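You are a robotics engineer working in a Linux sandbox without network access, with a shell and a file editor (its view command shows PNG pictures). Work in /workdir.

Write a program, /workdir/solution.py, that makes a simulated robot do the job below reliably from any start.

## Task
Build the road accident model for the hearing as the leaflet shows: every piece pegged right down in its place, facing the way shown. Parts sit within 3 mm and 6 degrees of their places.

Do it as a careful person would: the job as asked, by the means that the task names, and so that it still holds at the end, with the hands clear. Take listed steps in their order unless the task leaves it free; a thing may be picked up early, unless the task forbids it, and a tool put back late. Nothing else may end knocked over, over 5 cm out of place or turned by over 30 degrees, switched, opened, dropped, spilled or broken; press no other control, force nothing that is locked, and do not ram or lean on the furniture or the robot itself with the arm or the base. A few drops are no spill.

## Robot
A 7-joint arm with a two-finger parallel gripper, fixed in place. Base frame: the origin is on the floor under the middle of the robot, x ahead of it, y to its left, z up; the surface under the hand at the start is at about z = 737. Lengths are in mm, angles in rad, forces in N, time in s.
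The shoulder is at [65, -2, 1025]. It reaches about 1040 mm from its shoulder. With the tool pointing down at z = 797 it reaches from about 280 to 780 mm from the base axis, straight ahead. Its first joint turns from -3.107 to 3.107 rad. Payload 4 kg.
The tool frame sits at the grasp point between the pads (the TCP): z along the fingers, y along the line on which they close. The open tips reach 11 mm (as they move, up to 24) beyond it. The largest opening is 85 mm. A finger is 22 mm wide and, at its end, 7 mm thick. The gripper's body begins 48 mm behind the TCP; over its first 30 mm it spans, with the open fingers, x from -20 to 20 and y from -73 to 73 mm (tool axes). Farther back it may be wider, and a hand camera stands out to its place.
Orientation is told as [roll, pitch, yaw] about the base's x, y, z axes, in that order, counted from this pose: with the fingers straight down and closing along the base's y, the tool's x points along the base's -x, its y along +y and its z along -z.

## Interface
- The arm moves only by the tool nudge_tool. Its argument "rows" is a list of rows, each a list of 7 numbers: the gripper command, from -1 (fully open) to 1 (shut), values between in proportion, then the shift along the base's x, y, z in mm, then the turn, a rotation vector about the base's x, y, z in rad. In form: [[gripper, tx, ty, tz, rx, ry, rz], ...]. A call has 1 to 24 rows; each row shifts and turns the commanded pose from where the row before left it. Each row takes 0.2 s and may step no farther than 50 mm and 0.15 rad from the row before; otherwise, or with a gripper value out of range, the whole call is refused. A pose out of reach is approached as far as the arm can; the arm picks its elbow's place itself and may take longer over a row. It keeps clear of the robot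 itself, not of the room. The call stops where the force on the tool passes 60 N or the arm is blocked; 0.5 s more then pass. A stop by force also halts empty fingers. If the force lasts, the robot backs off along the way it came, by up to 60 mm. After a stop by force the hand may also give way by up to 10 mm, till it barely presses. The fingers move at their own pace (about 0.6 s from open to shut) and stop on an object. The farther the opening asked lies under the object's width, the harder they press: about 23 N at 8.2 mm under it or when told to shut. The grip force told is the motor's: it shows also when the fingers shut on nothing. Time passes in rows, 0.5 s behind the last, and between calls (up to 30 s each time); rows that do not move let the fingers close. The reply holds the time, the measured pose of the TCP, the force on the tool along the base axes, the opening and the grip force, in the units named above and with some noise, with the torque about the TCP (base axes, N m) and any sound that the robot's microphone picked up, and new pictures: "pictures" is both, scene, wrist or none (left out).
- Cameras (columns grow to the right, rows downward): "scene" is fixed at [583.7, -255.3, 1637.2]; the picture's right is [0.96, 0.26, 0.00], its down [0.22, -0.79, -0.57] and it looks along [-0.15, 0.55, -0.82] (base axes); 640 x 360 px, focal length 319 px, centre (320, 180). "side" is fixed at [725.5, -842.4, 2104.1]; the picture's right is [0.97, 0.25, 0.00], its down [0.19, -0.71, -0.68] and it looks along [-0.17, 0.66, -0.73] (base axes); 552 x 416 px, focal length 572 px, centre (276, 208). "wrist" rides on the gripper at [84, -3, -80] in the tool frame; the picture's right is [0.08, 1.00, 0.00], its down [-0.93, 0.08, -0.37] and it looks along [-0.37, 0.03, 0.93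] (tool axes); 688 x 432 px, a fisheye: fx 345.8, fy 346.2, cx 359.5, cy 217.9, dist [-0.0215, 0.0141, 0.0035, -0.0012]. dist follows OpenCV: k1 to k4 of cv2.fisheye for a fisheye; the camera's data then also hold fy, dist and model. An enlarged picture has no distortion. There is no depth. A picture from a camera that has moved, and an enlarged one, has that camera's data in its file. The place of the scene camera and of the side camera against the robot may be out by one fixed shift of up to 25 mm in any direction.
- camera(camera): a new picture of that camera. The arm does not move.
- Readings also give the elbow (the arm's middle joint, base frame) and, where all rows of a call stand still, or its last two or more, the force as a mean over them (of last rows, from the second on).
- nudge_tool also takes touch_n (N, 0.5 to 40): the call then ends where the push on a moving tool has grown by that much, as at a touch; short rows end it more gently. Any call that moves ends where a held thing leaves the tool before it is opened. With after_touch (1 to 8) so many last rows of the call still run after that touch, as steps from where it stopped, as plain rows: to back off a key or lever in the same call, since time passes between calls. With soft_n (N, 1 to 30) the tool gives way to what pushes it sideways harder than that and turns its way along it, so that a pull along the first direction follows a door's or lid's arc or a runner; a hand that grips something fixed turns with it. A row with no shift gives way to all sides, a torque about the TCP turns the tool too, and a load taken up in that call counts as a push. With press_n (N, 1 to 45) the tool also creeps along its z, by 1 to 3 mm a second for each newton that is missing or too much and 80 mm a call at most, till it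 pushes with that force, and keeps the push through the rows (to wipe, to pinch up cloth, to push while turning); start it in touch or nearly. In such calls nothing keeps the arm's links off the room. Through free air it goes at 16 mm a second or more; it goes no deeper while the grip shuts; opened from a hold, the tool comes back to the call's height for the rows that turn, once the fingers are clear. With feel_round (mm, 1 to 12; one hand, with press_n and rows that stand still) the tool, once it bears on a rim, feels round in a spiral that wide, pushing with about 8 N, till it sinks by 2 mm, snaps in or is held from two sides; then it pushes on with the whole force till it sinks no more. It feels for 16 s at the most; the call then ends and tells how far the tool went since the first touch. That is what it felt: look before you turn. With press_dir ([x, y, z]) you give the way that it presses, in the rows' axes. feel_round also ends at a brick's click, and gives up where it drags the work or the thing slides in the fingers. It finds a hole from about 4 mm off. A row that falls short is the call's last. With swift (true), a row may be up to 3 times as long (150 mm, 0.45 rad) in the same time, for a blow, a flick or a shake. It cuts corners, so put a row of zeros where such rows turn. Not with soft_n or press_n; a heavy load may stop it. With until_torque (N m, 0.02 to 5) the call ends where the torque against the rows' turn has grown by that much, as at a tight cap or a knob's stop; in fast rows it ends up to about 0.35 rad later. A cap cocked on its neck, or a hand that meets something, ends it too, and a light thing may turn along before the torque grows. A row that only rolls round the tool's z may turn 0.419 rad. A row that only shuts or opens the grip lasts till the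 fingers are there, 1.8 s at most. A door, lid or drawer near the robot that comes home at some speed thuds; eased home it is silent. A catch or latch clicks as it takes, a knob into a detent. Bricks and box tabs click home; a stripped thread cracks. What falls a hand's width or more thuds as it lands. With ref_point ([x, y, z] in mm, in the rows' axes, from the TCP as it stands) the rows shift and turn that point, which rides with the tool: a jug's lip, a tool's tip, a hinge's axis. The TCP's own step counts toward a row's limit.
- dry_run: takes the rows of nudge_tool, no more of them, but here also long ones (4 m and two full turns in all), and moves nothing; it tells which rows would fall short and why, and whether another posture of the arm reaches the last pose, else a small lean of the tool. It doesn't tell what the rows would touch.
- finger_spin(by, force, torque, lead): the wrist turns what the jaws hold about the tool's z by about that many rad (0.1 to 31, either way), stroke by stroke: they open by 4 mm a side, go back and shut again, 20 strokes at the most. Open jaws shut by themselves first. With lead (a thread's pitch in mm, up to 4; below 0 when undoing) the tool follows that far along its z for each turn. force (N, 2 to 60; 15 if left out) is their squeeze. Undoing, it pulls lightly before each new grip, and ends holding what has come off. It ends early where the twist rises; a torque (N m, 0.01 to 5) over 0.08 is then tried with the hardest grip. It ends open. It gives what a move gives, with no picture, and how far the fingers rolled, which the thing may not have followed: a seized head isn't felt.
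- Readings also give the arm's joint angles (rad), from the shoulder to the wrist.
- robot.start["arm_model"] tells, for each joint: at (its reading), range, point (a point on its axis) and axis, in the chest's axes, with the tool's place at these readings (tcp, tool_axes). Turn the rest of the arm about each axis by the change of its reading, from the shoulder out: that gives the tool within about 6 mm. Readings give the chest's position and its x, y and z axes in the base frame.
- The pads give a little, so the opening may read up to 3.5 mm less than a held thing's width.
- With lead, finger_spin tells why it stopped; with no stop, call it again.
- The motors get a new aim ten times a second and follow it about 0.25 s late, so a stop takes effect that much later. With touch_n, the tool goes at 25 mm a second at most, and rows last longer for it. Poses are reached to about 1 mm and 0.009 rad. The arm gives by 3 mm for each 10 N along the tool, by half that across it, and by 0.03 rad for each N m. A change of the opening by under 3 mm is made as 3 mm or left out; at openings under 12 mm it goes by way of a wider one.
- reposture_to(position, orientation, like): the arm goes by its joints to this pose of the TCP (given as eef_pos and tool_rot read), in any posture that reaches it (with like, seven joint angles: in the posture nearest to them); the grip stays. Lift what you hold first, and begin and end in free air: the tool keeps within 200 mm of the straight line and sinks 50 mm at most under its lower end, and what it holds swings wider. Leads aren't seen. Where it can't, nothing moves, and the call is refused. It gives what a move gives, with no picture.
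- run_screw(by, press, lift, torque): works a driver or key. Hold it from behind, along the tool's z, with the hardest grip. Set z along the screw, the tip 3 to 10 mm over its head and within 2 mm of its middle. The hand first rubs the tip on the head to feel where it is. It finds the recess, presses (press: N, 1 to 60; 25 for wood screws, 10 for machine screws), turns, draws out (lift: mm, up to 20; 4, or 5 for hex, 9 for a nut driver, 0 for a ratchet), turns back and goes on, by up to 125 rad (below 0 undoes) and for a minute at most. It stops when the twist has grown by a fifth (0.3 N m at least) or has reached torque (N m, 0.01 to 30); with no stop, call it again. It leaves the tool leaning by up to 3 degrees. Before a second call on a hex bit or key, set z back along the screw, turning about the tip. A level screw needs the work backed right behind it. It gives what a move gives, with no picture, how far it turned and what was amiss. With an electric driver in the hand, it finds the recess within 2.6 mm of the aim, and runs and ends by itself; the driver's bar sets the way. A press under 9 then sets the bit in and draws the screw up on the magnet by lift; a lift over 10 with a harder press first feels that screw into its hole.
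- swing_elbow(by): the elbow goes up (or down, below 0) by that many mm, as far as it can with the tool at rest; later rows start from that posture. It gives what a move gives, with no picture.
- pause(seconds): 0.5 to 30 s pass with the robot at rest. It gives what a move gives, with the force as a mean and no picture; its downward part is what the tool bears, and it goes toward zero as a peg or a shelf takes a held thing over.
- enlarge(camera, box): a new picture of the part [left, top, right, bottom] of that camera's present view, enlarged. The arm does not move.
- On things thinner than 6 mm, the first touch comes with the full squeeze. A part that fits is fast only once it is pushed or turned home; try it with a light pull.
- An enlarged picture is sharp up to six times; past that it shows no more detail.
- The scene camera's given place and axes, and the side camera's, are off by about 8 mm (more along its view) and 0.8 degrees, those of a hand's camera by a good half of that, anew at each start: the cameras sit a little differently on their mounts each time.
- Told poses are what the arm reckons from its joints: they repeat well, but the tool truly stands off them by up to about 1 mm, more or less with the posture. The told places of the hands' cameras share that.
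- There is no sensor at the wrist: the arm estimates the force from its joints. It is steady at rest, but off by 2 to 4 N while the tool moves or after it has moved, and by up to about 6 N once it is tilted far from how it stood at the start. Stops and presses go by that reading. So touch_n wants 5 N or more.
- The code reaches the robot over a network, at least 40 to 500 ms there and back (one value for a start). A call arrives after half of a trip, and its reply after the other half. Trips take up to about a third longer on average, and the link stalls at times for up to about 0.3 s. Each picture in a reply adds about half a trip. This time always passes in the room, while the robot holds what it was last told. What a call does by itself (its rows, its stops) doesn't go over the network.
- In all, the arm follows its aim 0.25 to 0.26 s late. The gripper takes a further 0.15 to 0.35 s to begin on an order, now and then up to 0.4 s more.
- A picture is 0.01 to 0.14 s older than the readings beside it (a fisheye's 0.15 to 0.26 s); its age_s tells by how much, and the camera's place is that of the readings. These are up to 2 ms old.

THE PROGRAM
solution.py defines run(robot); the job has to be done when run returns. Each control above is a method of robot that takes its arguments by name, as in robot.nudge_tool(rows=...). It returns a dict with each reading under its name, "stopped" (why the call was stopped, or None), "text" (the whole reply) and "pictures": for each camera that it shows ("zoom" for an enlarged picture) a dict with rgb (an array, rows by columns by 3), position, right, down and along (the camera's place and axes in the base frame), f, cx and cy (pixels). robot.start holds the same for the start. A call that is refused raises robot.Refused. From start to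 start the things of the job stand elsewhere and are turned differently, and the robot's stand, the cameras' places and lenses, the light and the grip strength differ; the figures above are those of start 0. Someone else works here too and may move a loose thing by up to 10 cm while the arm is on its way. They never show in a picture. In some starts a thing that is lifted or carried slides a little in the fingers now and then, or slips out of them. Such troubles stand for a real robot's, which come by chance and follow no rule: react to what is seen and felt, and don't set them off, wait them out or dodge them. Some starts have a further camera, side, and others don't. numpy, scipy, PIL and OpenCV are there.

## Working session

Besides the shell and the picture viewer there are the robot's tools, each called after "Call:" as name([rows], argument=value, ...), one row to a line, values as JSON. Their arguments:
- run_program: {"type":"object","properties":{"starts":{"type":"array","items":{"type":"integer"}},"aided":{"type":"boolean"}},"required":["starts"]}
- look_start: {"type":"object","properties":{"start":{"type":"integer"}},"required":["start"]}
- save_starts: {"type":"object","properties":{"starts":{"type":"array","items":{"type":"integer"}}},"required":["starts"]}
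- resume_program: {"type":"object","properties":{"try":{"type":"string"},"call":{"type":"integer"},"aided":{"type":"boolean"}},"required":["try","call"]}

Start 0 reads:
time_s: 0.0
eef_pos: [178.2, 423.8, 981.7]
tool_rot: [0.002, -0.002, 0.0]
contact_force: [0.0, 0.0, 0.0]
moment: [0.0, 0.0, 0.0]
opening: 85.1
finger_force: 0.1
joint angles: [1.286, 0.37, -0.014, 1.614, 0.007, 1.157, 1.84]
elbow: [107.9, 144.0, 1416.9]
chest position: [0.0, 0.0, 1025.0]
chest axes: [[1.0, 0.0003, 0.0], [-0.0003, 1.0, 0.0], [0.0, 0.0, 1.0]]
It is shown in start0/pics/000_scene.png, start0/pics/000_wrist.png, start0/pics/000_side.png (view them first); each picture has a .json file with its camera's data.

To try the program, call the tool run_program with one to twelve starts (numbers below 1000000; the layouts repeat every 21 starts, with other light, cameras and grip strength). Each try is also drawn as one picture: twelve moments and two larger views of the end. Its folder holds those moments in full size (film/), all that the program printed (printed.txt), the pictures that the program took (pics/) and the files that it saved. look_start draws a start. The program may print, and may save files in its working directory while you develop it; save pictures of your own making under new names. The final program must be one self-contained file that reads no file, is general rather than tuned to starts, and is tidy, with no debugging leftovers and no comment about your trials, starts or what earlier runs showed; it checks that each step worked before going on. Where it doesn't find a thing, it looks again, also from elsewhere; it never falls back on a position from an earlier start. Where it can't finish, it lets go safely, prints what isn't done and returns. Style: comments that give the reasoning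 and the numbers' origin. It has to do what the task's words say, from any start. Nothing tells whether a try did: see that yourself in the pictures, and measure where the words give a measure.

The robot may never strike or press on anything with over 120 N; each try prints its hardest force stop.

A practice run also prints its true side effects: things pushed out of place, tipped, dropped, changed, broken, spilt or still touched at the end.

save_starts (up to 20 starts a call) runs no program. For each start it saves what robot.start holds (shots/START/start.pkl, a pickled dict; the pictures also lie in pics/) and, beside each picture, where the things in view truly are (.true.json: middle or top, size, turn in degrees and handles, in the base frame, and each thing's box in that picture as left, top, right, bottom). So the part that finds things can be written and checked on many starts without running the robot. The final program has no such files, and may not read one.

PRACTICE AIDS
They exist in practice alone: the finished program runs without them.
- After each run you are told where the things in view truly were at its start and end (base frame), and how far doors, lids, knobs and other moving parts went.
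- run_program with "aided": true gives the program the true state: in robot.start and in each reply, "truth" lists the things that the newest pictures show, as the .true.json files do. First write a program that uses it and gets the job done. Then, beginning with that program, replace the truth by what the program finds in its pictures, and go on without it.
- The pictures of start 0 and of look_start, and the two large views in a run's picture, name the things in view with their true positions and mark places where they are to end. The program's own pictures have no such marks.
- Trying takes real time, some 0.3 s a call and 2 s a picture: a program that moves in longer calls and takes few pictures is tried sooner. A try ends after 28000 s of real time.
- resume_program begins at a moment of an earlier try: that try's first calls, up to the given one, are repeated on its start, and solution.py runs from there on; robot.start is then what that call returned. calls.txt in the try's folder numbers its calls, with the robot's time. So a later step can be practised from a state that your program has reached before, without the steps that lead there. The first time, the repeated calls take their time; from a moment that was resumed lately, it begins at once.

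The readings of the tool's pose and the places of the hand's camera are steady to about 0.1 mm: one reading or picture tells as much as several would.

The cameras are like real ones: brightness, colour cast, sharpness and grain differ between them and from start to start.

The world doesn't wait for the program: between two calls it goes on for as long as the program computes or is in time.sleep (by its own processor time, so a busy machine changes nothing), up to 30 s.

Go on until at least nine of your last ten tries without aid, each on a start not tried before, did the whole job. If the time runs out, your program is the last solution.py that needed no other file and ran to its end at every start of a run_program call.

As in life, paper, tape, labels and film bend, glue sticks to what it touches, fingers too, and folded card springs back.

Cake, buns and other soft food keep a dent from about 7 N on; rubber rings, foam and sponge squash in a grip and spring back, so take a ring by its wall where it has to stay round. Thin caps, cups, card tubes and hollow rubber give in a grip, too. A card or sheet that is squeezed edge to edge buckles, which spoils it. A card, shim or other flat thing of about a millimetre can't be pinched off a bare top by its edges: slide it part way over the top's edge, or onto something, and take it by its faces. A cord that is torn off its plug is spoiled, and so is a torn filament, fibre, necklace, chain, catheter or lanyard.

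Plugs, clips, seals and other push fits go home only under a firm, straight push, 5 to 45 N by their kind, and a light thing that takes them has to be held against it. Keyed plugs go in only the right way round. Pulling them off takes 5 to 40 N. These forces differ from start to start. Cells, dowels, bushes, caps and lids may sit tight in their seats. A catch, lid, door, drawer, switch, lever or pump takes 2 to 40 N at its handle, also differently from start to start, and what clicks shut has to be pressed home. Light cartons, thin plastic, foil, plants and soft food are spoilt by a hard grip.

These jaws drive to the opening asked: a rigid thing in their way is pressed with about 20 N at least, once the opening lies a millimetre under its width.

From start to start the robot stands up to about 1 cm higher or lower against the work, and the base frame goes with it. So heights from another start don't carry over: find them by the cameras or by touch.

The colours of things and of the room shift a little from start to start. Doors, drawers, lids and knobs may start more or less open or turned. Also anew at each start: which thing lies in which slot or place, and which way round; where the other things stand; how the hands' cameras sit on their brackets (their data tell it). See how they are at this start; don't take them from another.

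```bash
cd /workdir; ls -laR . | head -50; cat start0/pics/*.json; nproc; python3 -V
```

```text
.:
total 16
drwxr-xr-x  4 agent agent 4096 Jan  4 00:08 .
drwxr-xr-x 22 root  root  4096 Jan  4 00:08 ..
drwxr-xr-x  2 agent agent 4096 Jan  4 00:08 pics
drwxr-xr-x  3 agent agent 4096 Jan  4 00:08 start0

./pics:
total 8
drwxr-xr-x 2 agent agent 4096 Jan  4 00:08 .
drwxr-xr-x 4 agent agent 4096 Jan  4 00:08 ..

./start0:
total 12
drwxr-xr-x 3 agent agent 4096 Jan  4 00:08 .
drwxr-xr-x 4 agent agent 4096 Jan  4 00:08 ..
drwxr-xr-x 2 agent agent 4096 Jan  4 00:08 pics

./start0/pics:
total 1120
drwxr-xr-x 2 agent agent   4096 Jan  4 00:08 .
drwxr-xr-x 3 agent agent   4096 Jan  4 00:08 ..
-rw-r--r-- 1 agent agent    196 Jan  1  1970 000_scene.json
-rw-r--r-- 1 agent agent 311889 Jan  1  1970 000_scene.png
-rw-r--r-- 1 agent agent    193 Jan  1  1970 000_side.json
-rw-r--r-- 1 agent agent 399941 Jan  1  1970 000_side.png
-rw-r--r-- 1 agent agent    273 Jan  1  1970 000_wrist.json
-rw-r--r-- 1 agent agent 407472 Jan  1  1970 000_wrist.png
{"position": [583.7, -255.3, 1637.2], "right": [0.9644, 0.2646, 0.0], "down": [0.2174, -0.7926, -0.5697], "along": [-0.1507, 0.5494, -0.8218], "f": 319.1, "cx": 320.0, "cy": 180.0, "age_s": 0.034}{"position": [725.5, -842.4, 2104.1], "right": [0.9672, 0.254, 0.0], "down": [0.1853, -0.7056, -0.684], "along": [-0.1738, 0.6615, -0.7295], "f": 571.5, "cx": 276.0, "cy": 208.0, "age_s": 0.05}{"position": [94.2, 421.3, 1062.0], "right": [-0.0806, 0.9968, -0.0018], "down": [0.9264, 0.0756, 0.3689], "along": [0.3678, 0.0281, -0.9295], "f": 345.8, "cx": 359.5, "cy": 217.9, "fy": 346.2, "dist": [-0.0215, 0.0141, 0.0035, -0.0012], "model": "fisheye", "age_s": 0.196}2
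Python 3.13.15
```

View /workdir/start0/pics/000_scene.png

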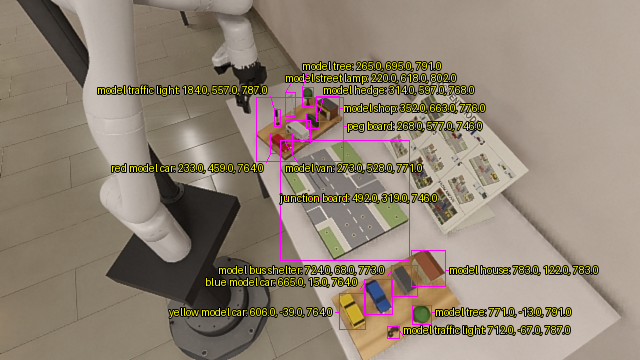

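View /workdir/start0/pics/000_wrist.png

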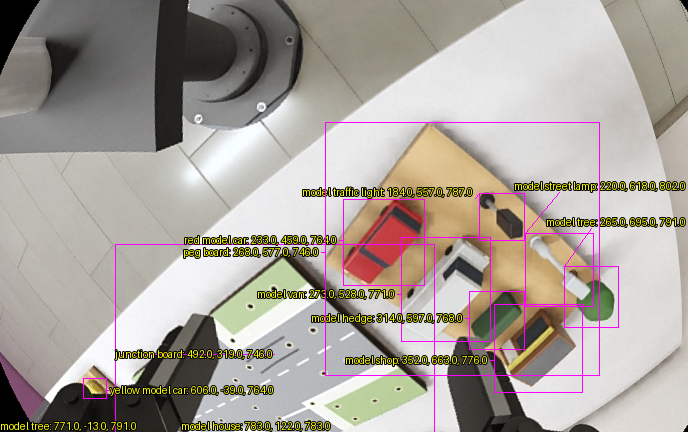

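View /workdir/start0/pics/000_side.png

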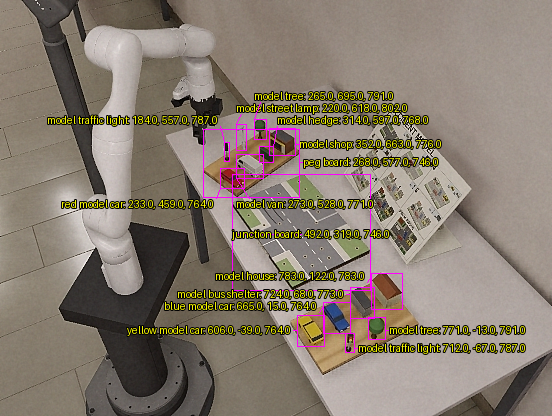

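Call:
save_starts(starts=[0,1,2,3,4,5,6,7,8,9])

```text
shots/0: start.pkl, pics/000_scene.true.json, pics/000_wrist.true.json, pics/000_side.true.json
shots/1: start.pkl, pics/000_scene.true.json, pics/000_wrist.true.json, pics/000_side.true.json
shots/2: start.pkl, pics/000_scene.true.json, pics/000_wrist.true.json, pics/000_side.true.json
shots/3: start.pkl, pics/000_scene.true.json, pics/000_wrist.true.json, pics/000_side.true.json
shots/4: start.pkl, pics/000_scene.true.json, pics/000_wrist.true.json, pics/000_side.true.json
shots/5: start.pkl, pics/000_scene.true.json, pics/000_wrist.true.json, pics/000_side.true.json
shots/6: start.pkl, pics/000_scene.true.json, pics/000_wrist.true.json, pics/000_side.true.json
shots/7: start.pkl, pics/000_scene.true.json, pics/000_wrist.true.json, pics/000_side.true.json
shots/8: start.pkl, pics/000_scene.true.json, pics/000_wrist.true.json, pics/000_side.true.json
shots/9: start.pkl, pics/000_scene.true.json, pics/000_wrist.true.json, pics/000_side.true.json
```

```bash
cd /workdir; ls -R shots | head -40; cat shots/0/pics/*scene.true.json; python3 -c "
import pickle
d=pickle.load(open('shots/0/start.pkl','rb'))
for k,v in d.items():
    if k!='pictures': print(k,v)
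print({k:{a:(b if a!='rgb' else b.shape) for a,b in v.items()} for k,v in d['pictures'].items()})
"; pip list 2>/dev/null; free -g
```

```text
shots:
0
1
2
3
4
5
6
7
8
9

shots/0:
pics
start.pkl

shots/0/pics:
000_scene.json
000_scene.png
000_scene.true.json
000_side.json
000_side.png
000_side.true.json
000_wrist.json
000_wrist.png
000_wrist.true.json

shots/1:
pics
start.pkl

shots/1/pics:
000_scene.json
000_scene.png
000_scene.true.json
000_side.json
000_side.png
000_side.true.json
000_wrist.json
000_wrist.png
{"time_s": 0.0, "things": [{"name": "junction board", "centre": [492.0, 319.0, 746.0], "size": [380.0, 270.0, 18.0], "yaw": -46.0, "tilt": 0, "foot_top_z": [737.0, 755.0], "box": [280, 140, 409, 260]}, {"name": "blue model car", "centre": [665.0, 15.0, 764.0], "size": [84.0, 35.0, 39.0], "yaw": -47.0, "tilt": 0, "foot_top_z": [745.0, 784.0], "box": [364, 279, 392, 314]}, {"name": "model van", "centre": [273.0, 528.0, 771.0], "size": [98.0, 39.0, 53.0], "yaw": 150.0, "tilt": 0, "foot_top_z": [745.0, 798.0], "box": [285, 120, 310, 143]}, {"name": "model hedge", "centre": [314.0, 597.0, 768.0], "size": [60.0, 16.0, 46.0], "yaw": 150.0, "tilt": 0, "foot_top_z": [745.0, 791.0], "box": [306, 113, 319, 128]}, {"name": "model shop", "centre": [352.0, 663.0, 776.0], "size": [76.0, 51.0, 62.0], "yaw": -30.0, "tilt": 0, "foot_top_z": [745.0, 807.0], "box": [316, 96, 339, 121]}, {"name": "model traffic light", "centre": [184.0, 557.0, 787.0], "size": [16.0, 16.0, 85.0], "yaw": -166.0, "tilt": 0, "foot_top_z": [745.0, 830.0], "box": [274, 109, 280, 126]}, {"name": "model street lamp", "centre": [220.0, 618.0, 802.0], "size": [16.0, 34.0, 115.0], "yaw": -28.0, "tilt": 0, "foot_top_z": [745.0, 860.0], "box": [285, 92, 295, 116]}, {"name": "model tree", "centre": [265.0, 695.0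, 791.0], "size": [40.0, 40.0, 92.0], "yaw": -60.0, "tilt": 0, "foot_top_z": [745.0, 837.0], "box": [302, 87, 313, 106]}, {"name": "yellow model car", "centre": [606.0, -39.0, 764.0], "size": [84.0, 35.0, 39.0], "yaw": 132.0, "tilt": 0, "foot_top_z": [745.0, 784.0], "box": [339, 293, 365, 329]}, {"name": "red model car", "centre": [233.0, 459.0, 764.0], "size": [84.0, 35.0, 39.0], "yaw": -31.0, "tilt": 0, "foot_top_z": [745.0, 784.0], "box": [270, 133, 292, 153]}, {"name": "model bus shelter", "centre": [724.0, 68.0, 773.0], "size": [66.0, 28.0, 57.0], "yaw": 132.0, "tilt": 0, "foot_top_z": [745.0, 802.0], "box": [391, 265, 417, 296]}, {"name": "model house", "centre": [783.0, 122.0, 783.0], "size": [74.0, 50.0, 76.0], "yaw": 132.0, "tilt": 0, "foot_top_z": [745.0, 821.0], "box": [411, 250, 445, 286]}, {"name": "model traffic light", "centre": [712.0, -67.0, 787.0], "size": [16.0, 16.0, 85.0], "yaw": 17.0, "tilt": 0, "foot_top_z": [745.0, 830.0], "box": [387, 326, 399, 338]}, {"name": "model tree", "centre": [771.0, -13.0, 791.0], "size": [40.0, 40.0, 92.0], "yaw": -162.0, "tilt": 0, "foot_top_z": [745.0, 837.0], "box": [412, 305, 431, 324]}, {"name": "peg board", "centre": [268.0, 577.0, 746.0], "size": [170.0, 300.0, 18.0], "yaw": -30.0, "tilt": 0, "foot_top_z": [737.0, 755.0], "box": [256, 97, 343, 161]}]}stopped None
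text time_s: 0.0
eef_pos: [178.2, 423.8, 981.7]
tool_rot: [0.002, -0.002, 0.0]
contact_force: [0.0, 0.0, 0.0]
moment: [0.0, 0.0, 0.0]
opening: 85.1
finger_force: 0.1
joint angles: [1.286, 0.37, -0.014, 1.614, 0.007, 1.157, 1.84]
elbow: [107.9, 144.0, 1416.9]
chest position: [0.0, 0.0, 1025.0]
chest axes: [[1.0, 0.0003, 0.0], [-0.0003, 1.0, 0.0], [0.0, 0.0, 1.0]]
time_s 0.0
eef_pos [178.2, 423.8, 981.7]
tool_rot [0.002, -0.002, 0.0]
contact_force [0.0, 0.0, 0.0]
moment [0.0, 0.0, 0.0]
opening 85.1
finger_force 0.1
joint angles [1.286, 0.37, -0.014, 1.614, 0.007, 1.157, 1.84]
elbow [107.9, 144.0, 1416.9]
chest position [0.0, 0.0, 1025.0]
chest axes [[1.0, 0.0003, 0.0], [-0.0003, 1.0, 0.0], [0.0, 0.0, 1.0]]
arm_model {'at': [1.28613, 0.36931, -0.01414, 1.61408, 0.00698, 1.15646, 1.83958], 'range': [[-3.05433, 3.05433], [-2.19911, 2.19911], [-3.05433, 3.05433], [0.03491, 2.53073], [-3.05433, 3.05433], [-2.04204, 2.04204], [-3.05433, 3.05433]], 'point': [[60.0, 0.0, -128.4], [65.2, -1.5, 0.0], [92.6, 69.6, 196.2], [107.8, 144.2, 392.4], [152.4, 329.9, 308.9], [178.1, 423.5, 266.4], [178.2, 423.8, 99.0]], 'axis': [[0.0, 0.0, 1.0], [-0.9597, 0.2809, 0.0], [-0.1014, -0.3464, -0.9326], [-0.9634, 0.2682, 0.0051], [-0.2437, -0.8831, 0.401], [-0.9641, 0.2655, -0.0013], [-0.0017, -0.0013, 1.0]], 'slides': [False, False, False, False, False, False, False], 'tcp': [178.4, 424.0, -43.1], 'tool_axes': [[-1.0, 0.0, -0.0017], [0.0, 1.0, 0.0013], [0.0017, 0.0013, -1.0]]}
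{'scene': {'position': array([ 583.7, -255.3, 1637.2]), 'right': array([0.9644, 0.2646, 0.    ]), 'down': array([ 0.2174, -0.7926, -0.5697]), 'along': array([-0.1507,  0.5494, -0.8218]), 'f': 319.1, 'cx': 320.0, 'cy': 180.0, 'age_s': 0.034, 'rgb': (360, 640, 3)}, 'wrist': {'position': array([  94.2,  421.3, 1062. ]), 'right': array([-0.0806,  0.9968, -0.0018]), 'down': array([0.9264, 0.0756, 0.3689]), 'along': array([ 0.3678,  0.0281, -0.9295]), 'f': 345.8, 'cx': 359.5, 'cy': 217.9, 'fy': 346.2, 'dist': array([-0.0215,  0.0141,  0.0035, -0.0012]), 'model': 'fisheye', 'age_s': 0.196, 'rgb': (432, 688, 3)}, 'side': {'position': array([ 725.5, -842.4, 2104.1]), 'right': array([0.9672, 0.254 , 0.    ]), 'down': array([ 0.1853, -0.7056, -0.684 ]), 'along': array([-0.1738,  0.6615, -0.7295]), 'f': 571.5, 'cx': 276.0, 'cy': 208.0, 'age_s': 0.05, 'rgb': (416, 552, 3)}}
               total        used        free      shared  buff/cache   available
Mem:               3           0           3           0           0           3
Swap:              0           0           0
```

Call:
save_starts(starts=[10,11,12,13,14,15,16,17,18,19,20,21,22,42])

```text
shots/10: start.pkl, pics/000_scene.true.json, pics/000_wrist.true.json, pics/000_side.true.json
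shots/11: start.pkl, pics/000_scene.true.json, pics/000_wrist.true.json, pics/000_side.true.json
shots/12: start.pkl, pics/000_scene.true.json, pics/000_wrist.true.json, pics/000_side.true.json
shots/13: start.pkl, pics/000_scene.true.json, pics/000_wrist.true.json, pics/000_side.true.json
shots/14: start.pkl, pics/000_scene.true.json, pics/000_wrist.true.json, pics/000_side.true.json
shots/15: start.pkl, pics/000_scene.true.json, pics/000_wrist.true.json, pics/000_side.true.json
shots/16: start.pkl, pics/000_scene.true.json, pics/000_wrist.true.json, pics/000_side.true.json
shots/17: start.pkl, pics/000_scene.true.json, pics/000_wrist.true.json, pics/000_side.true.json
shots/18: start.pkl, pics/000_scene.true.json, pics/000_wrist.true.json, pics/000_side.true.json
shots/19: start.pkl, pics/000_scene.true.json, pics/000_wrist.true.json, pics/000_side.true.json
shots/20: start.pkl, pics/000_scene.true.json, pics/000_wrist.true.json, pics/000_side.true.json
shots/21: start.pkl, pics/000_scene.true.json, pics/000_wrist.true.json, pics/000_side.true.json
shots/22: start.pkl, pics/000_scene.true.json, pics/000_wrist.true.json, pics/000_side.true.json
shots/42: start.pkl, pics/000_scene.true.json, pics/000_wrist.true.json, pics/000_side.true.json
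```

```bash
cd /workdir; cat > mont.py <<'E'
import pickle,numpy as np,cv2,sys
ims=[]
for s in range(12):
    d=pickle.load(open(f'shots/{s}/start.pkl','rb'))
    ims.append(d['pictures']['scene']['rgb'])
M=np.vstack([np.hstack(ims[i:i+3]) for i in range(0,12,3)])
cv2.imwrite('m.png',M[:,:,::-1])
E
python3 mont.py; python3 -c "
import cv2,scipy,numpy; print(cv2.__version__,scipy.__version__,numpy.__version__)
import pkgutil; print([m.name for m in pkgutil.iter_modules() if 'site-packages' in str(m.module_finder)])"; which gcc
```

```text
4.12.0 1.16.1 2.3.5
['OpenGL', 'PIL', 'absl', 'etils', 'fsspec', 'glfw', 'importlib_resources', 'mujoco', 'numpy', 'scipy', 'typing_extensions', 'zipp']which: no gcc in (/usr/local/sbin:/usr/local/bin:/usr/sbin:/usr/bin:/sbin:/bin)
```

View /workdir/m.png

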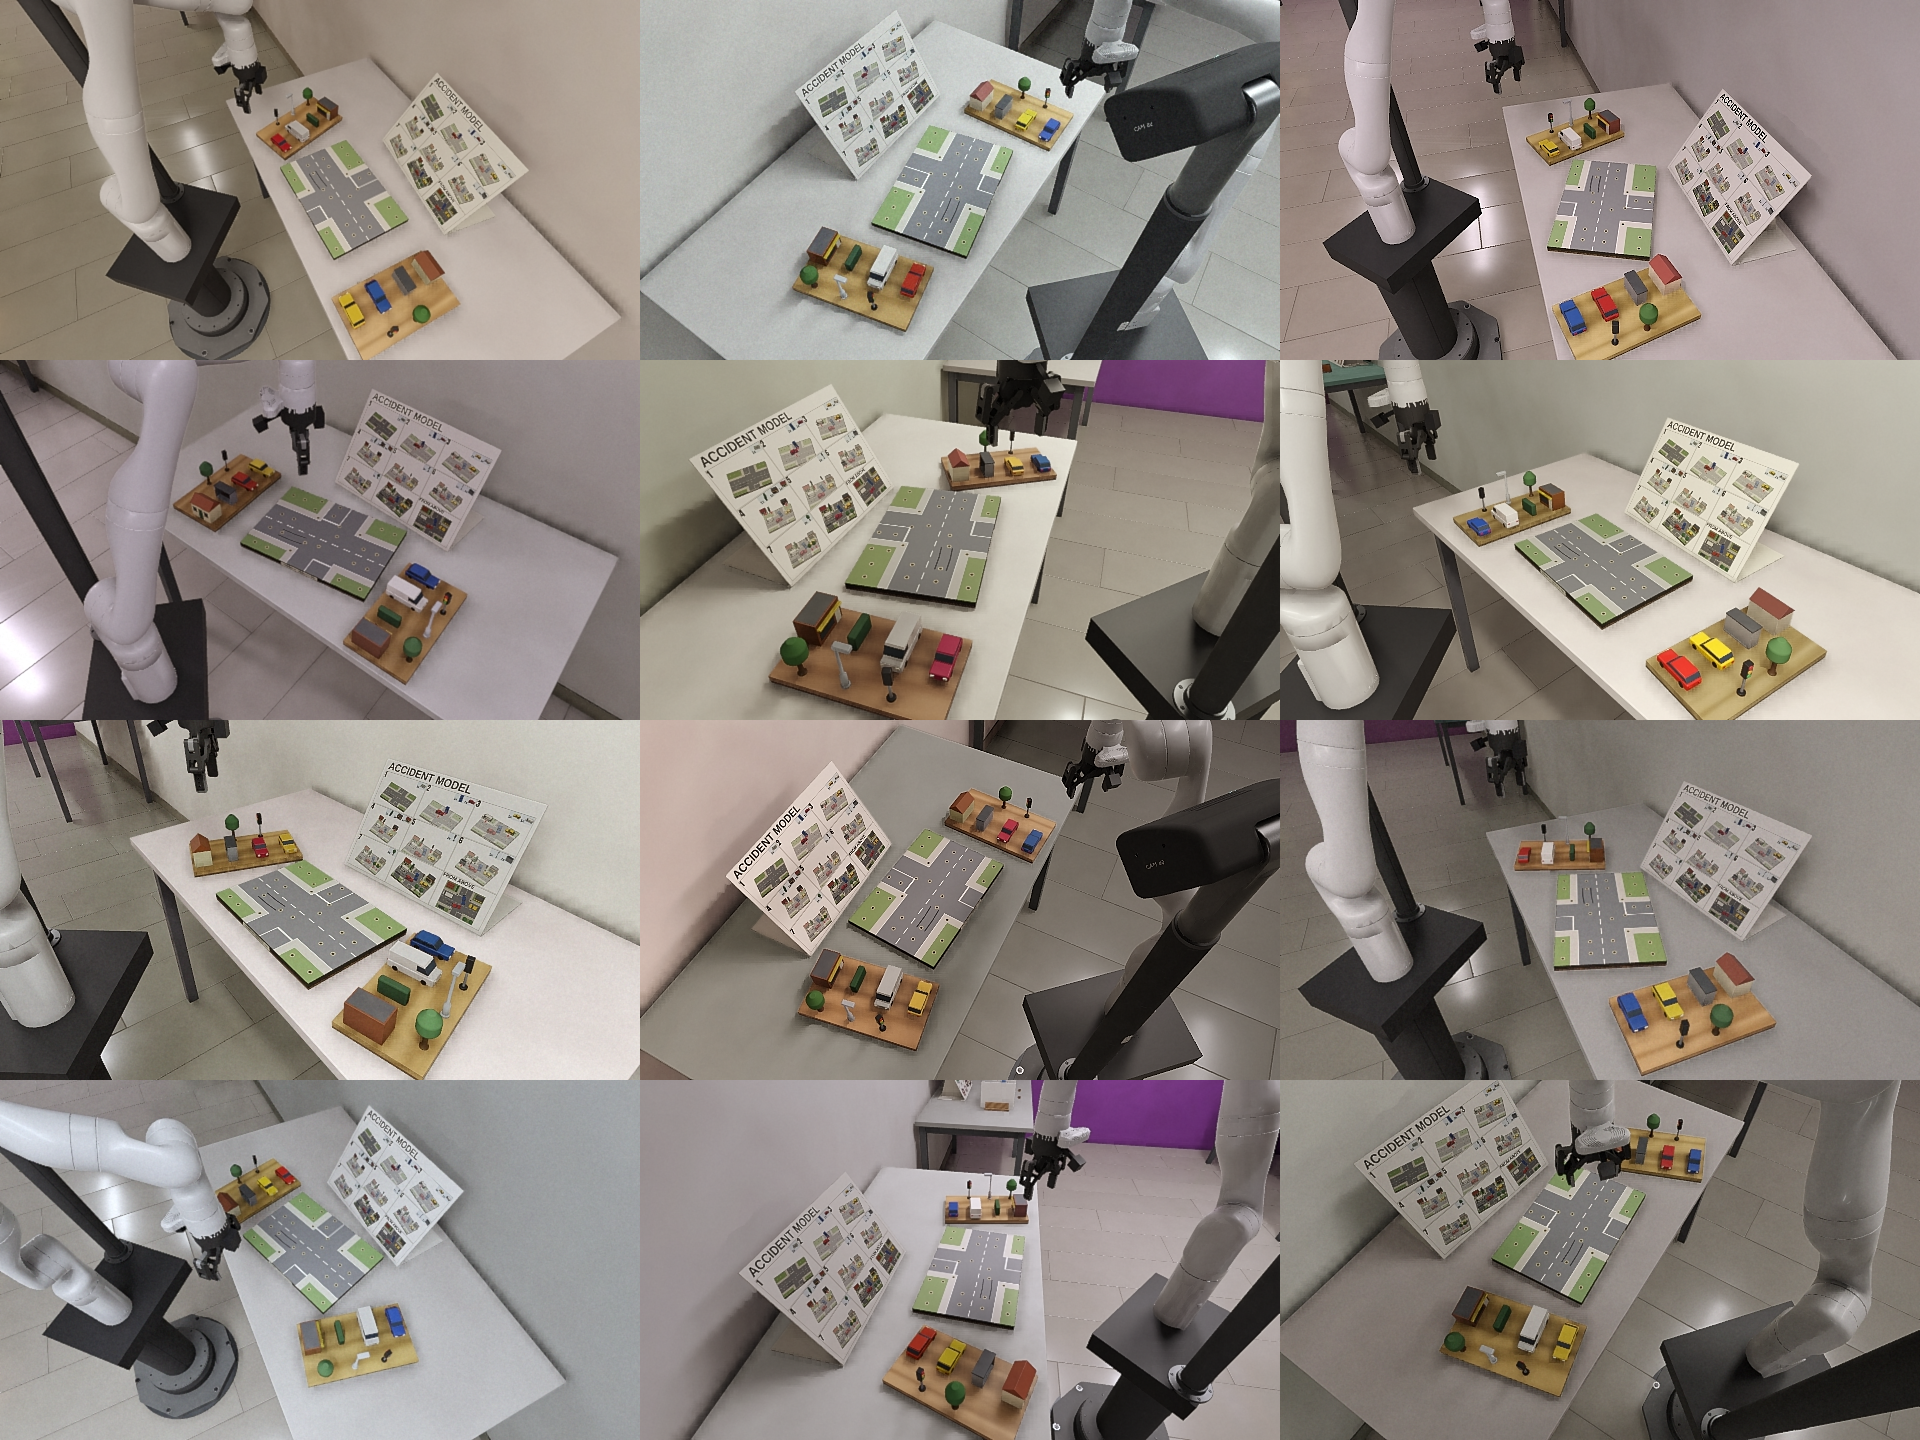

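```bash
cd /workdir; cat > tr.py <<'E'
import json,glob,pickle,numpy as np
def truth(s):
    out={}
    for f in glob.glob(f'shots/{s}/pics/*.true.json'):
        for t in json.load(open(f))['things']:
            out[(t['name'],tuple(t.get('centre',t.get('top',[]))))]=t
    return list(out.values())
if __name__=='__main__':
  for s in list(range(23))+[42]:
    T=truth(s); d=pickle.load(open(f'shots/{s}/start.pkl','rb'))
    print(s,d['eef_pos'],d['tool_rot'],list(d['pictures']),[ (t['name'][:4],t['centre'],t['yaw']) for t in T if 'board' in t['name'] or 'model' not in t['name']])
  for s in [0,1,2,3,21]:
    T=truth(s)
    print(s)
    for b in T:
        if b['name']=='peg board':
            print(b)
            a=np.radians(b['yaw']);R=np.array([[np.cos(a),np.sin(a)],[-np.sin(a),np.cos(a)]])
            for t in T:
                p=R@(np.array(t['centre'][:2])-b['centre'][:2])
                if 'model' in t['name'] and abs(p).max()<160: print('   ',t['name'],p.round(),(t['yaw']-b['yaw']+180)%360-180,t['size'],t['foot_top_z'])
E
python3 tr.py
cat > solution.py <<'E'
import numpy as np
def run(robot):
    P=robot.start['pictures']['scene']
    print([ (t['name'],t) for t in robot.start.get('truth',[])][:30])
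    r=robot.enlarge(camera='scene',box=[340,30,550,230])
    r=robot.enlarge(camera='scene',box=[430,150,500,210])
    r=robot.enlarge(camera='scene',box=[380,125,450,185])
E
```

```text
0 [178.2, 423.8, 981.7] [0.002, -0.002, 0.0] ['scene', 'wrist', 'side'] [('junc', [492.0, 319.0, 746.0], -46.0), ('peg ', [268.0, 577.0, 746.0], -30.0)]
1 [459.3, 24.6, 1085.3] [0.0, 0.0, 0.0] ['scene', 'wrist', 'side'] [('junc', [500.0, 357.0, 750.0], -33.0), ('peg ', [735.0, 80.0, 750.0], -44.0)]
2 [148.1, 434.9, 1017.9] [0.0, 0.002, 0.0] ['scene', 'wrist', 'side'] [('junc', [519.0, 370.0, 753.0], -68.0), ('peg ', [256.0, 619.0, 753.0], -27.0)]
3 [436.1, 323.9, 1062.7] [0.0, 0.0, 0.0] ['scene', 'wrist', 'side'] [('junc', [503.0, 358.0, 747.0], -40.0), ('leaf', [781.0, 483.0, 871.0], -54.0)]
4 [355.1, 290.8, 1047.7] [-0.002, 0.002, 0.0] ['scene', 'wrist', 'side'] [('junc', [515.0, 394.0, 742.0], -37.0)]
5 [52.9, 456.2, 982.1] [0.0, 0.0, 0.002] ['scene', 'wrist', 'side'] [('junc', [471.0, 406.0, 750.0], -49.0), ('peg ', [199.0, 626.0, 750.0], -48.0)]
6 [310.0, 339.0, 1044.5] [0.0, 0.0, 0.002] ['scene', 'wrist', 'side'] [('junc', [509.0, 292.0, 746.0], -50.0), ('peg ', [314.0, 580.0, 746.0], 110.0)]
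7 [525.6, -47.2, 1026.8] [0.0, 0.0, -0.002] ['scene', 'wrist', 'side'] [('junc', [520.0, 372.0, 749.0], -46.0), ('peg ', [712.0, 99.0, 749.0], -46.0)]
8 [169.9, 426.8, 1049.7] [-0.002, -0.002, 0.002] ['scene', 'wrist', 'side'] [('junc', [466.0, 362.0, 753.0], -64.0), ('peg ', [210.0, 602.0, 753.0], -66.0)]
9 [404.7, 151.1, 980.9] [0.0, -0.001, 0.002] ['scene', 'wrist', 'side'] [('junc', [521.0, 396.0, 739.0], -26.0), ('peg ', [743.0, 140.0, 739.0], 122.0)]
10 [429.0, 165.0, 1017.6] [0.0, 0.0, 0.0] ['scene', 'wrist', 'side'] [('junc', [519.0, 290.0, 750.0], -53.0), ('peg ', [742.0, 32.0, 750.0], 140.0)]
11 [457.3, 294.3, 1029.6] [0.002, -0.002, 0.0] ['scene', 'wrist', 'side'] [('junc', [536.0, 337.0, 751.0], -45.0), ('peg ', [268.0, 551.0, 751.0], -37.0), ('leaf', [738.0, 572.0, 875.0], -55.0)]
12 [460.5, 89.8, 1025.1] [0.0, -0.002, 0.0] ['scene', 'wrist', 'side'] [('junc', [469.0, 324.0, 742.0], -60.0), ('peg ', [755.0, 69.0, 742.0], -51.0)]
13 [453.6, 72.8, 1044.7] [-0.002, 0.0, 0.002] ['scene', 'wrist', 'side'] [('junc', [558.0, 372.0, 756.0], -39.0), ('peg ', [710.0, 61.0, 756.0], -55.0)]
14 [255.6, 382.2, 1015.4] [0.0, 0.0, 0.0] ['scene', 'wrist', 'side'] [('junc', [439.0, 354.0, 757.0], -55.0), ('peg ', [172.0, 610.0, 757.0], -70.0)]
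15 [248.5, 386.7, 1060.7] [0.0, 0.0, 0.0] ['scene', 'wrist', 'side'] [('junc', [473.0, 382.0, 743.0], -35.0), ('peg ', [207.0, 553.0, 743.0], -38.0)]
16 [538.3, 74.5, 1019.8] [0.0, 0.0, 0.002] ['scene', 'wrist', 'side'] [('junc', [565.0, 323.0, 743.0], -55.0), ('peg ', [734.0, 55.0, 743.0], -55.0)]
17 [65.9, 370.3, 1082.8] [0.0, 0.0, 0.0] ['scene', 'wrist', 'side'] [('junc', [507.0, 313.0, 747.0], -54.0), ('peg ', [244.0, 590.0, 747.0], -46.0)]
18 [249.9, 385.6, 1066.0] [0.0, 0.0, 0.0] ['scene', 'wrist', 'side'] [('junc', [432.0, 357.0, 752.0], -35.0), ('peg ', [172.0, 613.0, 752.0], -49.0)]
19 [434.6, 151.3, 1073.9] [0.0, 0.0, 0.002] ['scene', 'wrist', 'side'] [('junc', [482.0, 329.0, 751.0], -51.0)]
20 [249.9, 386.4, 1001.0] [0.002, 0.0, 0.0] ['scene', 'wrist', 'side'] [('junc', [490.0, 363.0, 739.0], -47.0), ('peg ', [225.0, 548.0, 739.0], -44.0)]
21 [197.4, 415.3, 1045.5] [0.002, 0.0, 0.0] ['scene', 'wrist', 'side'] [('junc', [492.0, 319.0, 751.0], -46.0), ('peg ', [268.0, 577.0, 751.0], -30.0)]
22 [362.9, 282.9, 1041.2] [0.0, 0.0, 0.0] ['scene', 'wrist', 'side'] [('junc', [500.0, 357.0, 749.0], -33.0), ('peg ', [262.0, 606.0, 749.0], -32.0)]
42 [35.9, 374.7, 1089.2] [0.001, 0.0, 0.002] ['scene', 'wrist', 'side'] [('junc', [492.0, 319.0, 748.0], -46.0)]
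0
{'name': 'peg board', 'centre': [268.0, 577.0, 746.0], 'size': [170.0, 300.0, 18.0], 'yaw': -30.0, 'tilt': 0, 'foot_top_z': [737.0, 755.0], 'box': [256, 97, 343, 161]}
    model van [ 29. -40.] -180.0 [98.0, 39.0, 53.0] [745.0, 798.0]
    model hedge [30. 40.] -180.0 [60.0, 16.0, 46.0] [745.0, 791.0]
    model shop [ 30. 116.] 0.0 [76.0, 51.0, 62.0] [745.0, 807.0]
    model traffic light [-63. -59.] -136.0 [16.0, 16.0, 85.0] [745.0, 830.0]
    model street lamp [-62.  12.] 2.0 [16.0, 34.0, 115.0] [745.0, 860.0]
    model tree [-62. 101.] -30.0 [40.0, 40.0, 92.0] [745.0, 837.0]
    red model car [  29. -120.] -1.0 [84.0, 35.0, 39.0] [745.0, 784.0]
1
{'name': 'peg board', 'centre': [735.0, 80.0, 750.0], 'size': [170.0, 300.0, 18.0], 'yaw': -44.0, 'tilt': 0, 'foot_top_z': [741.0, 759.0], 'box': [324, 79, 434, 152]}
    blue model car [ -30. -120.] 179.0 [84.0, 35.0, 39.0] [749.0, 788.0]
    yellow model car [-30. -40.] 0.0 [84.0, 35.0, 39.0] [749.0, 788.0]
    model bus shelter [-30.  40.] -180.0 [66.0, 28.0, 57.0] [749.0, 806.0]
    model house [-30. 119.] -180.0 [74.0, 50.0, 76.0] [749.0, 825.0]
    model traffic light [ 61. -60.] -51.0 [16.0, 16.0, 85.0] [749.0, 834.0]
    model tree [61. 20.] 42.0 [40.0, 40.0, 92.0] [749.0, 841.0]
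2
{'name': 'peg board', 'centre': [256.0, 619.0, 753.0], 'size': [170.0, 300.0, 18.0], 'yaw': -27.0, 'tilt': 0, 'foot_top_z': [744.0, 762.0], 'box': [246, 112, 345, 166]}
    model van [ 30. -40.] 179.0 [98.0, 39.0, 53.0] [752.0, 805.0]
    model hedge [30. 40.] -180.0 [60.0, 16.0, 46.0] [752.0, 798.0]
    model shop [ 30. 117.] 0.0 [76.0, 51.0, 62.0] [752.0, 814.0]
    model traffic light [-62. -60.] 103.0 [16.0, 16.0, 85.0] [752.0, 837.0]
    model street lamp [-62.  11.] 0.0 [16.0, 34.0, 115.0] [752.0, 867.0]
    model tree [-61. 100.] 116.0 [40.0, 40.0, 92.0] [752.0, 844.0]
    yellow model car [  30. -121.] -179.0 [84.0, 35.0, 39.0] [752.0, 791.0]
3
21
{'name': 'peg board', 'centre': [268.0, 577.0, 751.0], 'size': [170.0, 300.0, 18.0], 'yaw': -30.0, 'tilt': 0, 'foot_top_z': [742.0, 760.0], 'box': [249, 106, 341, 161]}
    model van [ 29. -40.] -180.0 [98.0, 39.0, 53.0] [750.0, 803.0]
    model hedge [30. 40.] -180.0 [60.0, 16.0, 46.0] [750.0, 796.0]
    model shop [ 30. 116.] 0.0 [76.0, 51.0, 62.0] [750.0, 812.0]
    model traffic light [-63. -59.] -136.0 [16.0, 16.0, 85.0] [750.0, 835.0]
    model street lamp [-62.  12.] 2.0 [16.0, 34.0, 115.0] [750.0, 865.0]
    model tree [-62. 101.] -30.0 [40.0, 40.0, 92.0] [750.0, 842.0]
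    red model car [  29. -120.] -1.0 [84.0, 35.0, 39.0] [750.0, 789.0]
```

Call:
run_program(starts=[6], aided=true)

```text
start 6: the program ran to its end; ended at 0 s after 3 calls; force stops 0; side effects: none; picture: runs/003_start6/film.png
truly, at the start (base frame, mm): junction board middle [509.0, 292.0, 746.0], turned -50.0 degrees; blue model car middle [774.0, 163.0, 764.0], turned -36.0 degrees; model van middle [728.0, 98.0, 771.0], turned -37.0 degrees; model hedge middle [681.0, 33.0, 768.0], turned -36.0 degrees; model shop middle [636.0, -29.0, 776.0], turned 145.0 degrees; model traffic light middle [814.0, 60.0, 787.0], turned 151.0 degrees; model street lamp middle [772.0, 3.0, 802.0], turned 144.0 degrees; model tree middle [720.0, -70.0, 791.0], turned 10.0 degrees; yellow model car middle [437.0, 593.0, 764.0], turned -69.0 degrees; red model car middle [362.0, 565.0, 764.0], turned -70.0 degrees; model bus shelter middle [287.0, 538.0, 773.0], turned -70.0 degrees; model house middle [212.0, 510.0, 783.0], turned -70.0 degrees; model traffic light middle [349.0, 658.0, 787.0], turned -64.0 degrees; model tree middle [274.0, 631.0, 791.0], turned -115.0 degrees; peg board middle [314.0, 580.0, 746.0], turned 110.0 degrees
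truly, at the end (base frame, mm): junction board middle [509.0, 292.0, 746.0], turned -50.0 degrees; blue model car middle [774.0, 163.0, 764.0], turned -36.0 degrees; model van middle [728.0, 98.0, 771.0], turned -37.0 degrees; model hedge middle [681.0, 33.0, 768.0], turned -36.0 degrees; model shop middle [636.0, -29.0, 776.0], turned 145.0 degrees; model traffic light middle [814.0, 60.0, 787.0], turned 151.0 degrees; model street lamp middle [772.0, 3.0, 802.0], turned 144.0 degrees; model tree middle [720.0, -70.0, 791.0], turned 10.0 degrees; yellow model car middle [437.0, 593.0, 764.0], turned -69.0 degrees; red model car middle [362.0, 565.0, 764.0], turned -70.0 degrees; model bus shelter middle [287.0, 538.0, 773.0], turned -70.0 degrees; model house middle [212.0, 510.0, 783.0], turned -70.0 degrees; model traffic light middle [349.0, 658.0, 787.0], turned -64.0 degrees; model tree middle [274.0, 631.0, 791.0], turned -115.0 degrees; peg board middle [314.0, 580.0, 746.0], turned 110.0 degrees
[('junction board', {'name': 'junction board', 'centre': [509.0, 292.0, 746.0], 'size': [380.0, 270.0, 18.0], 'yaw': -50.0, 'tilt': 0, 'foot_top_z': [737.0, 755.0]}), ('blue model car', {'name': 'blue model car', 'centre': [774.0, 163.0, 764.0], 'size': [84.0, 35.0, 39.0], 'yaw': -36.0, 'tilt': 0, 'foot_top_z': [745.0, 784.0]}), ('model van', {'name': 'model van', 'centre': [728.0, 98.0, 771.0], 'size': [98.0, 39.0, 53.0], 'yaw': -37.0, 'tilt': 0, 'foot_top_z': [745.0, 798.0]}), ('model hedge', {'name': 'model hedge', 'centre': [681.0, 33.0, 768.0], 'size': [60.0, 16.0, 46.0], 'yaw': -36.0, 'tilt': 0, 'foot_top_z': [745.0, 791.0]}), ('model shop', {'name': 'model shop', 'centre': [636.0, -29.0, 776.0], 'size': [76.0, 51.0, 62.0], 'yaw': 145.0, 'tilt': 0, 'foot_top_z':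 [745.0, 807.0]}), ('model traffic light', {'name': 'model traffic light', 'centre': [814.0, 60.0, 787.0], 'size': [16.0, 16.0, 85.0], 'yaw': 151.0, 'tilt': 0, 'foot_top_z': [745.0, 830.0]}), ('model street lamp', {'name': 'model street lamp', 'centre': [772.0, 3.0, 802.0], 'size': [16.0, 34.0, 115.0], 'yaw': 144.0, 'tilt': 0, 'foot_top_z': [745.0, 860.0]}), ('model tree', {'name': 'model tree', 'centre': [720.0, -70.0, 791.0], 'size': [40.0, 40.0, 92.0], 'yaw': 10.0, 'tilt': 0, 'foot_top_z': [745.0, 837.0]}), ('yellow model car', {'name': 'yellow model car', 'centre': [437.0, 593.0, 764.0], 'size': [84.0, 35.0, 39.0], 'yaw': -69.0, 'tilt': 0, 'foot_top_z': [745.0, 784.0]}), ('red model car', {'name': 'red model car', 'centre': [362.0, 565.0, 764.0], 'size': [84.0, 35.0, 39.0], 'yaw': -70.0, 'tilt': 0, 'foot_top_z': [745.0, 784.0]}), ('model bus shelter', {'name': 'model bus shelter', 'centre': [287.0, 538.0, 773.0], 'size': [66.0, 28.0, 57.0], 'yaw': -70.0, 'tilt': 0, 'foot_top_z': [745.0, 802.0]}), ('model house', {'name': 'model house', 'centre': [212.0, 510.0, 783.0], 'size': [74.0, 50.0, 76.0], 'yaw': -70.0, 'tilt': 0, 'foot_top_z': [745.0, 821.0]}), ('model traffic light', {'name': 'model traffic light', 'centre': [349.0, 658.0, 787.0], 'size': [16.0, 16.0, 85.0], 'yaw': -64.0, 'tilt': 0, 'foot_top_z': [745.0, 830.0]}), ('model tree', {'name': 'model tree', 'centre': [274.0, 631.0, 791.0], 'size': [40.0, 40.0, 92.0], 'yaw': -115.0, 'tilt': 0, 'foot_top_z': [745.0, 837.0]}), ('peg board', {'name': 'peg board', 'centre': [314.0, 580.0, 746.0], 'size': [170.0, 300.0, 18.0], 'yaw': 110.0, 'tilt': 0, 'foot_top_z': [737.0, 755.0]})]
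```

```bash
cd /workdir; ls -R runs/003_start6; cat runs/003_start6/pics/*zoom*.json; cat runs/003_start6/calls.txt; file runs/003_start6/pics/*png; python3 -c "
from PIL import Image; import glob
for f in sorted(glob.glob('runs/003_start6/pics/*png')): print(f,Image.open(f).size)"; grep -h -o '{"name": "leaf[^}]*}' shots/*/pics/*true.json
```

```text
runs/003_start6:
calls.txt
film
film.png
pics
printed.txt
solution.py

runs/003_start6/film:
00_0s.png
01_0s.png
02_0s.png
03_0s.png
04_0s.png
05_0s.png
06_0s.png
07_0s.png
08_0s.png
09_0s.png
10_0s.png
11_0s.png

runs/003_start6/pics:
000_scene.json
000_scene.png
000_side.json
000_side.png
000_wrist.json
000_wrist.png
001_zoom.json
001_zoom.png
002_zoom.json
002_zoom.png
003_zoom.json
003_zoom.png
{"position": [569.0, -494.3, 1363.9], "right": [0.9995, 0.0304, 0.0], "down": [0.0177, -0.5844, -0.8113], "along": [-0.0246, 0.8109, -0.5846], "f": 765.6, "cx": 95.0, "cy": 270.0, "age_s": 0.102}{"position": [569.0, -494.3, 1363.9], "right": [0.9995, 0.0304, 0.0], "down": [0.0177, -0.5844, -0.8113], "along": [-0.0246, 0.8109, -0.5846], "f": 2552.1, "cx": -550.0, "cy": 180.0, "age_s": 0.105}{"position": [569.0, -494.3, 1363.9], "right": [0.9995, 0.0304, 0.0], "down": [0.0177, -0.5844, -0.8113], "along": [-0.0246, 0.8109, -0.5846], "f": 2552.1, "cx": -250.0, "cy": 330.0, "age_s": 0.085}1 0.1 s enlarge
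2 0.1 s enlarge
3 0.2 s enlarge
runs/003_start6/pics/000_scene.png (640, 360)
runs/003_start6/pics/000_side.png (552, 416)
runs/003_start6/pics/000_wrist.png (688, 432)
runs/003_start6/pics/001_zoom.png (640, 360)
runs/003_start6/pics/002_zoom.png (640, 360)
runs/003_start6/pics/003_zoom.png (640, 360)
{"name": "leaflet", "centre": [738.0, 572.0, 875.0], "size": [420.0, 193.0, 265.0], "yaw": -55.0, "tilt": 0, "foot_top_z": [742.0, 1007.0], "box": [74, 0, 269, 179]}
{"name": "leaflet", "centre": [738.0, 572.0, 875.0], "size": [420.0, 193.0, 265.0], "yaw": -55.0, "tilt": 0, "foot_top_z": [742.0, 1007.0], "box": [332, 14, 506, 216]}
{"name": "leaflet", "centre": [738.0, 572.0, 875.0], "size": [420.0, 193.0, 265.0], "yaw": -55.0, "tilt": 0, "foot_top_z": [742.0, 1007.0], "box": [343, 240, 732, 559]}
{"name": "leaflet", "centre": [781.0, 483.0, 871.0], "size": [420.0, 193.0, 265.0], "yaw": -54.0, "tilt": 0, "foot_top_z": [738.0, 1004.0], "box": [335, 29, 502, 192]}
{"name": "leaflet", "centre": [781.0, 483.0, 871.0], "size": [420.0, 193.0, 265.0], "yaw": -54.0, "tilt": 0, "foot_top_z": [738.0, 1004.0], "box": [51, 51, 221, 235]}
{"name": "leaflet", "centre": [781.0, 483.0, 871.0], "size": [420.0, 193.0, 265.0], "yaw": -54.0, "tilt": 0, "foot_top_z": [738.0, 1004.0], "box": [265, 229, 602, 480]}bash: file: command not found
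```

View /workdir/runs/003_start6/film.png

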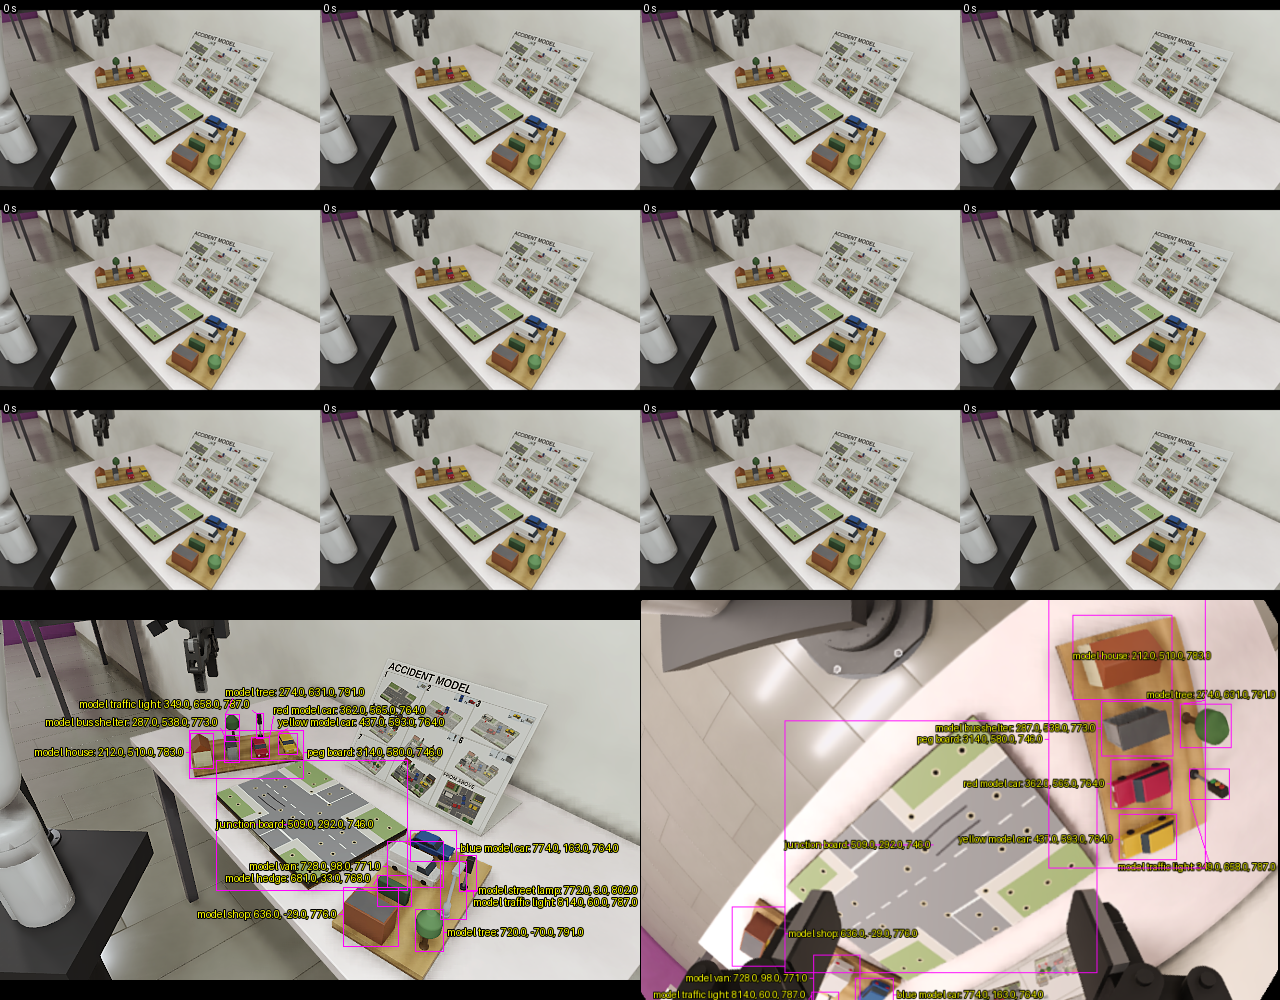

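```bash
cd /workdir; cat > cat.py <<'E'
import sys,cv2,numpy as np
n=int(sys.argv[1]); sc=float(sys.argv[2]); ims=[cv2.imread(f) for f in sys.argv[3:]]
H=max(i.shape[0] for i in ims);W=max(i.shape[1] for i in ims)
ims=[np.pad(i,((0,H-i.shape[0]),(0,W-i.shape[1]),(0,0))) for i in ims]
for i,f in zip(ims,sys.argv[3:]): cv2.putText(i,f.split('/')[-1][:-4],(2,12),0,0.45,(0,0,255),1)
while len(ims)%n: ims.append(ims[0]*0)
M=np.vstack([np.hstack(ims[i:i+n]) for i in range(0,len(ims),n)])
cv2.imwrite('m.png',cv2.resize(M,None,fx=sc,fy=sc,interpolation=cv2.INTER_CUBIC if sc>=1 else cv2.INTER_AREA))
E
python3 cat.py 2 1.5 runs/003_start6/pics/*zoom.png
```

```text
(no output)
```

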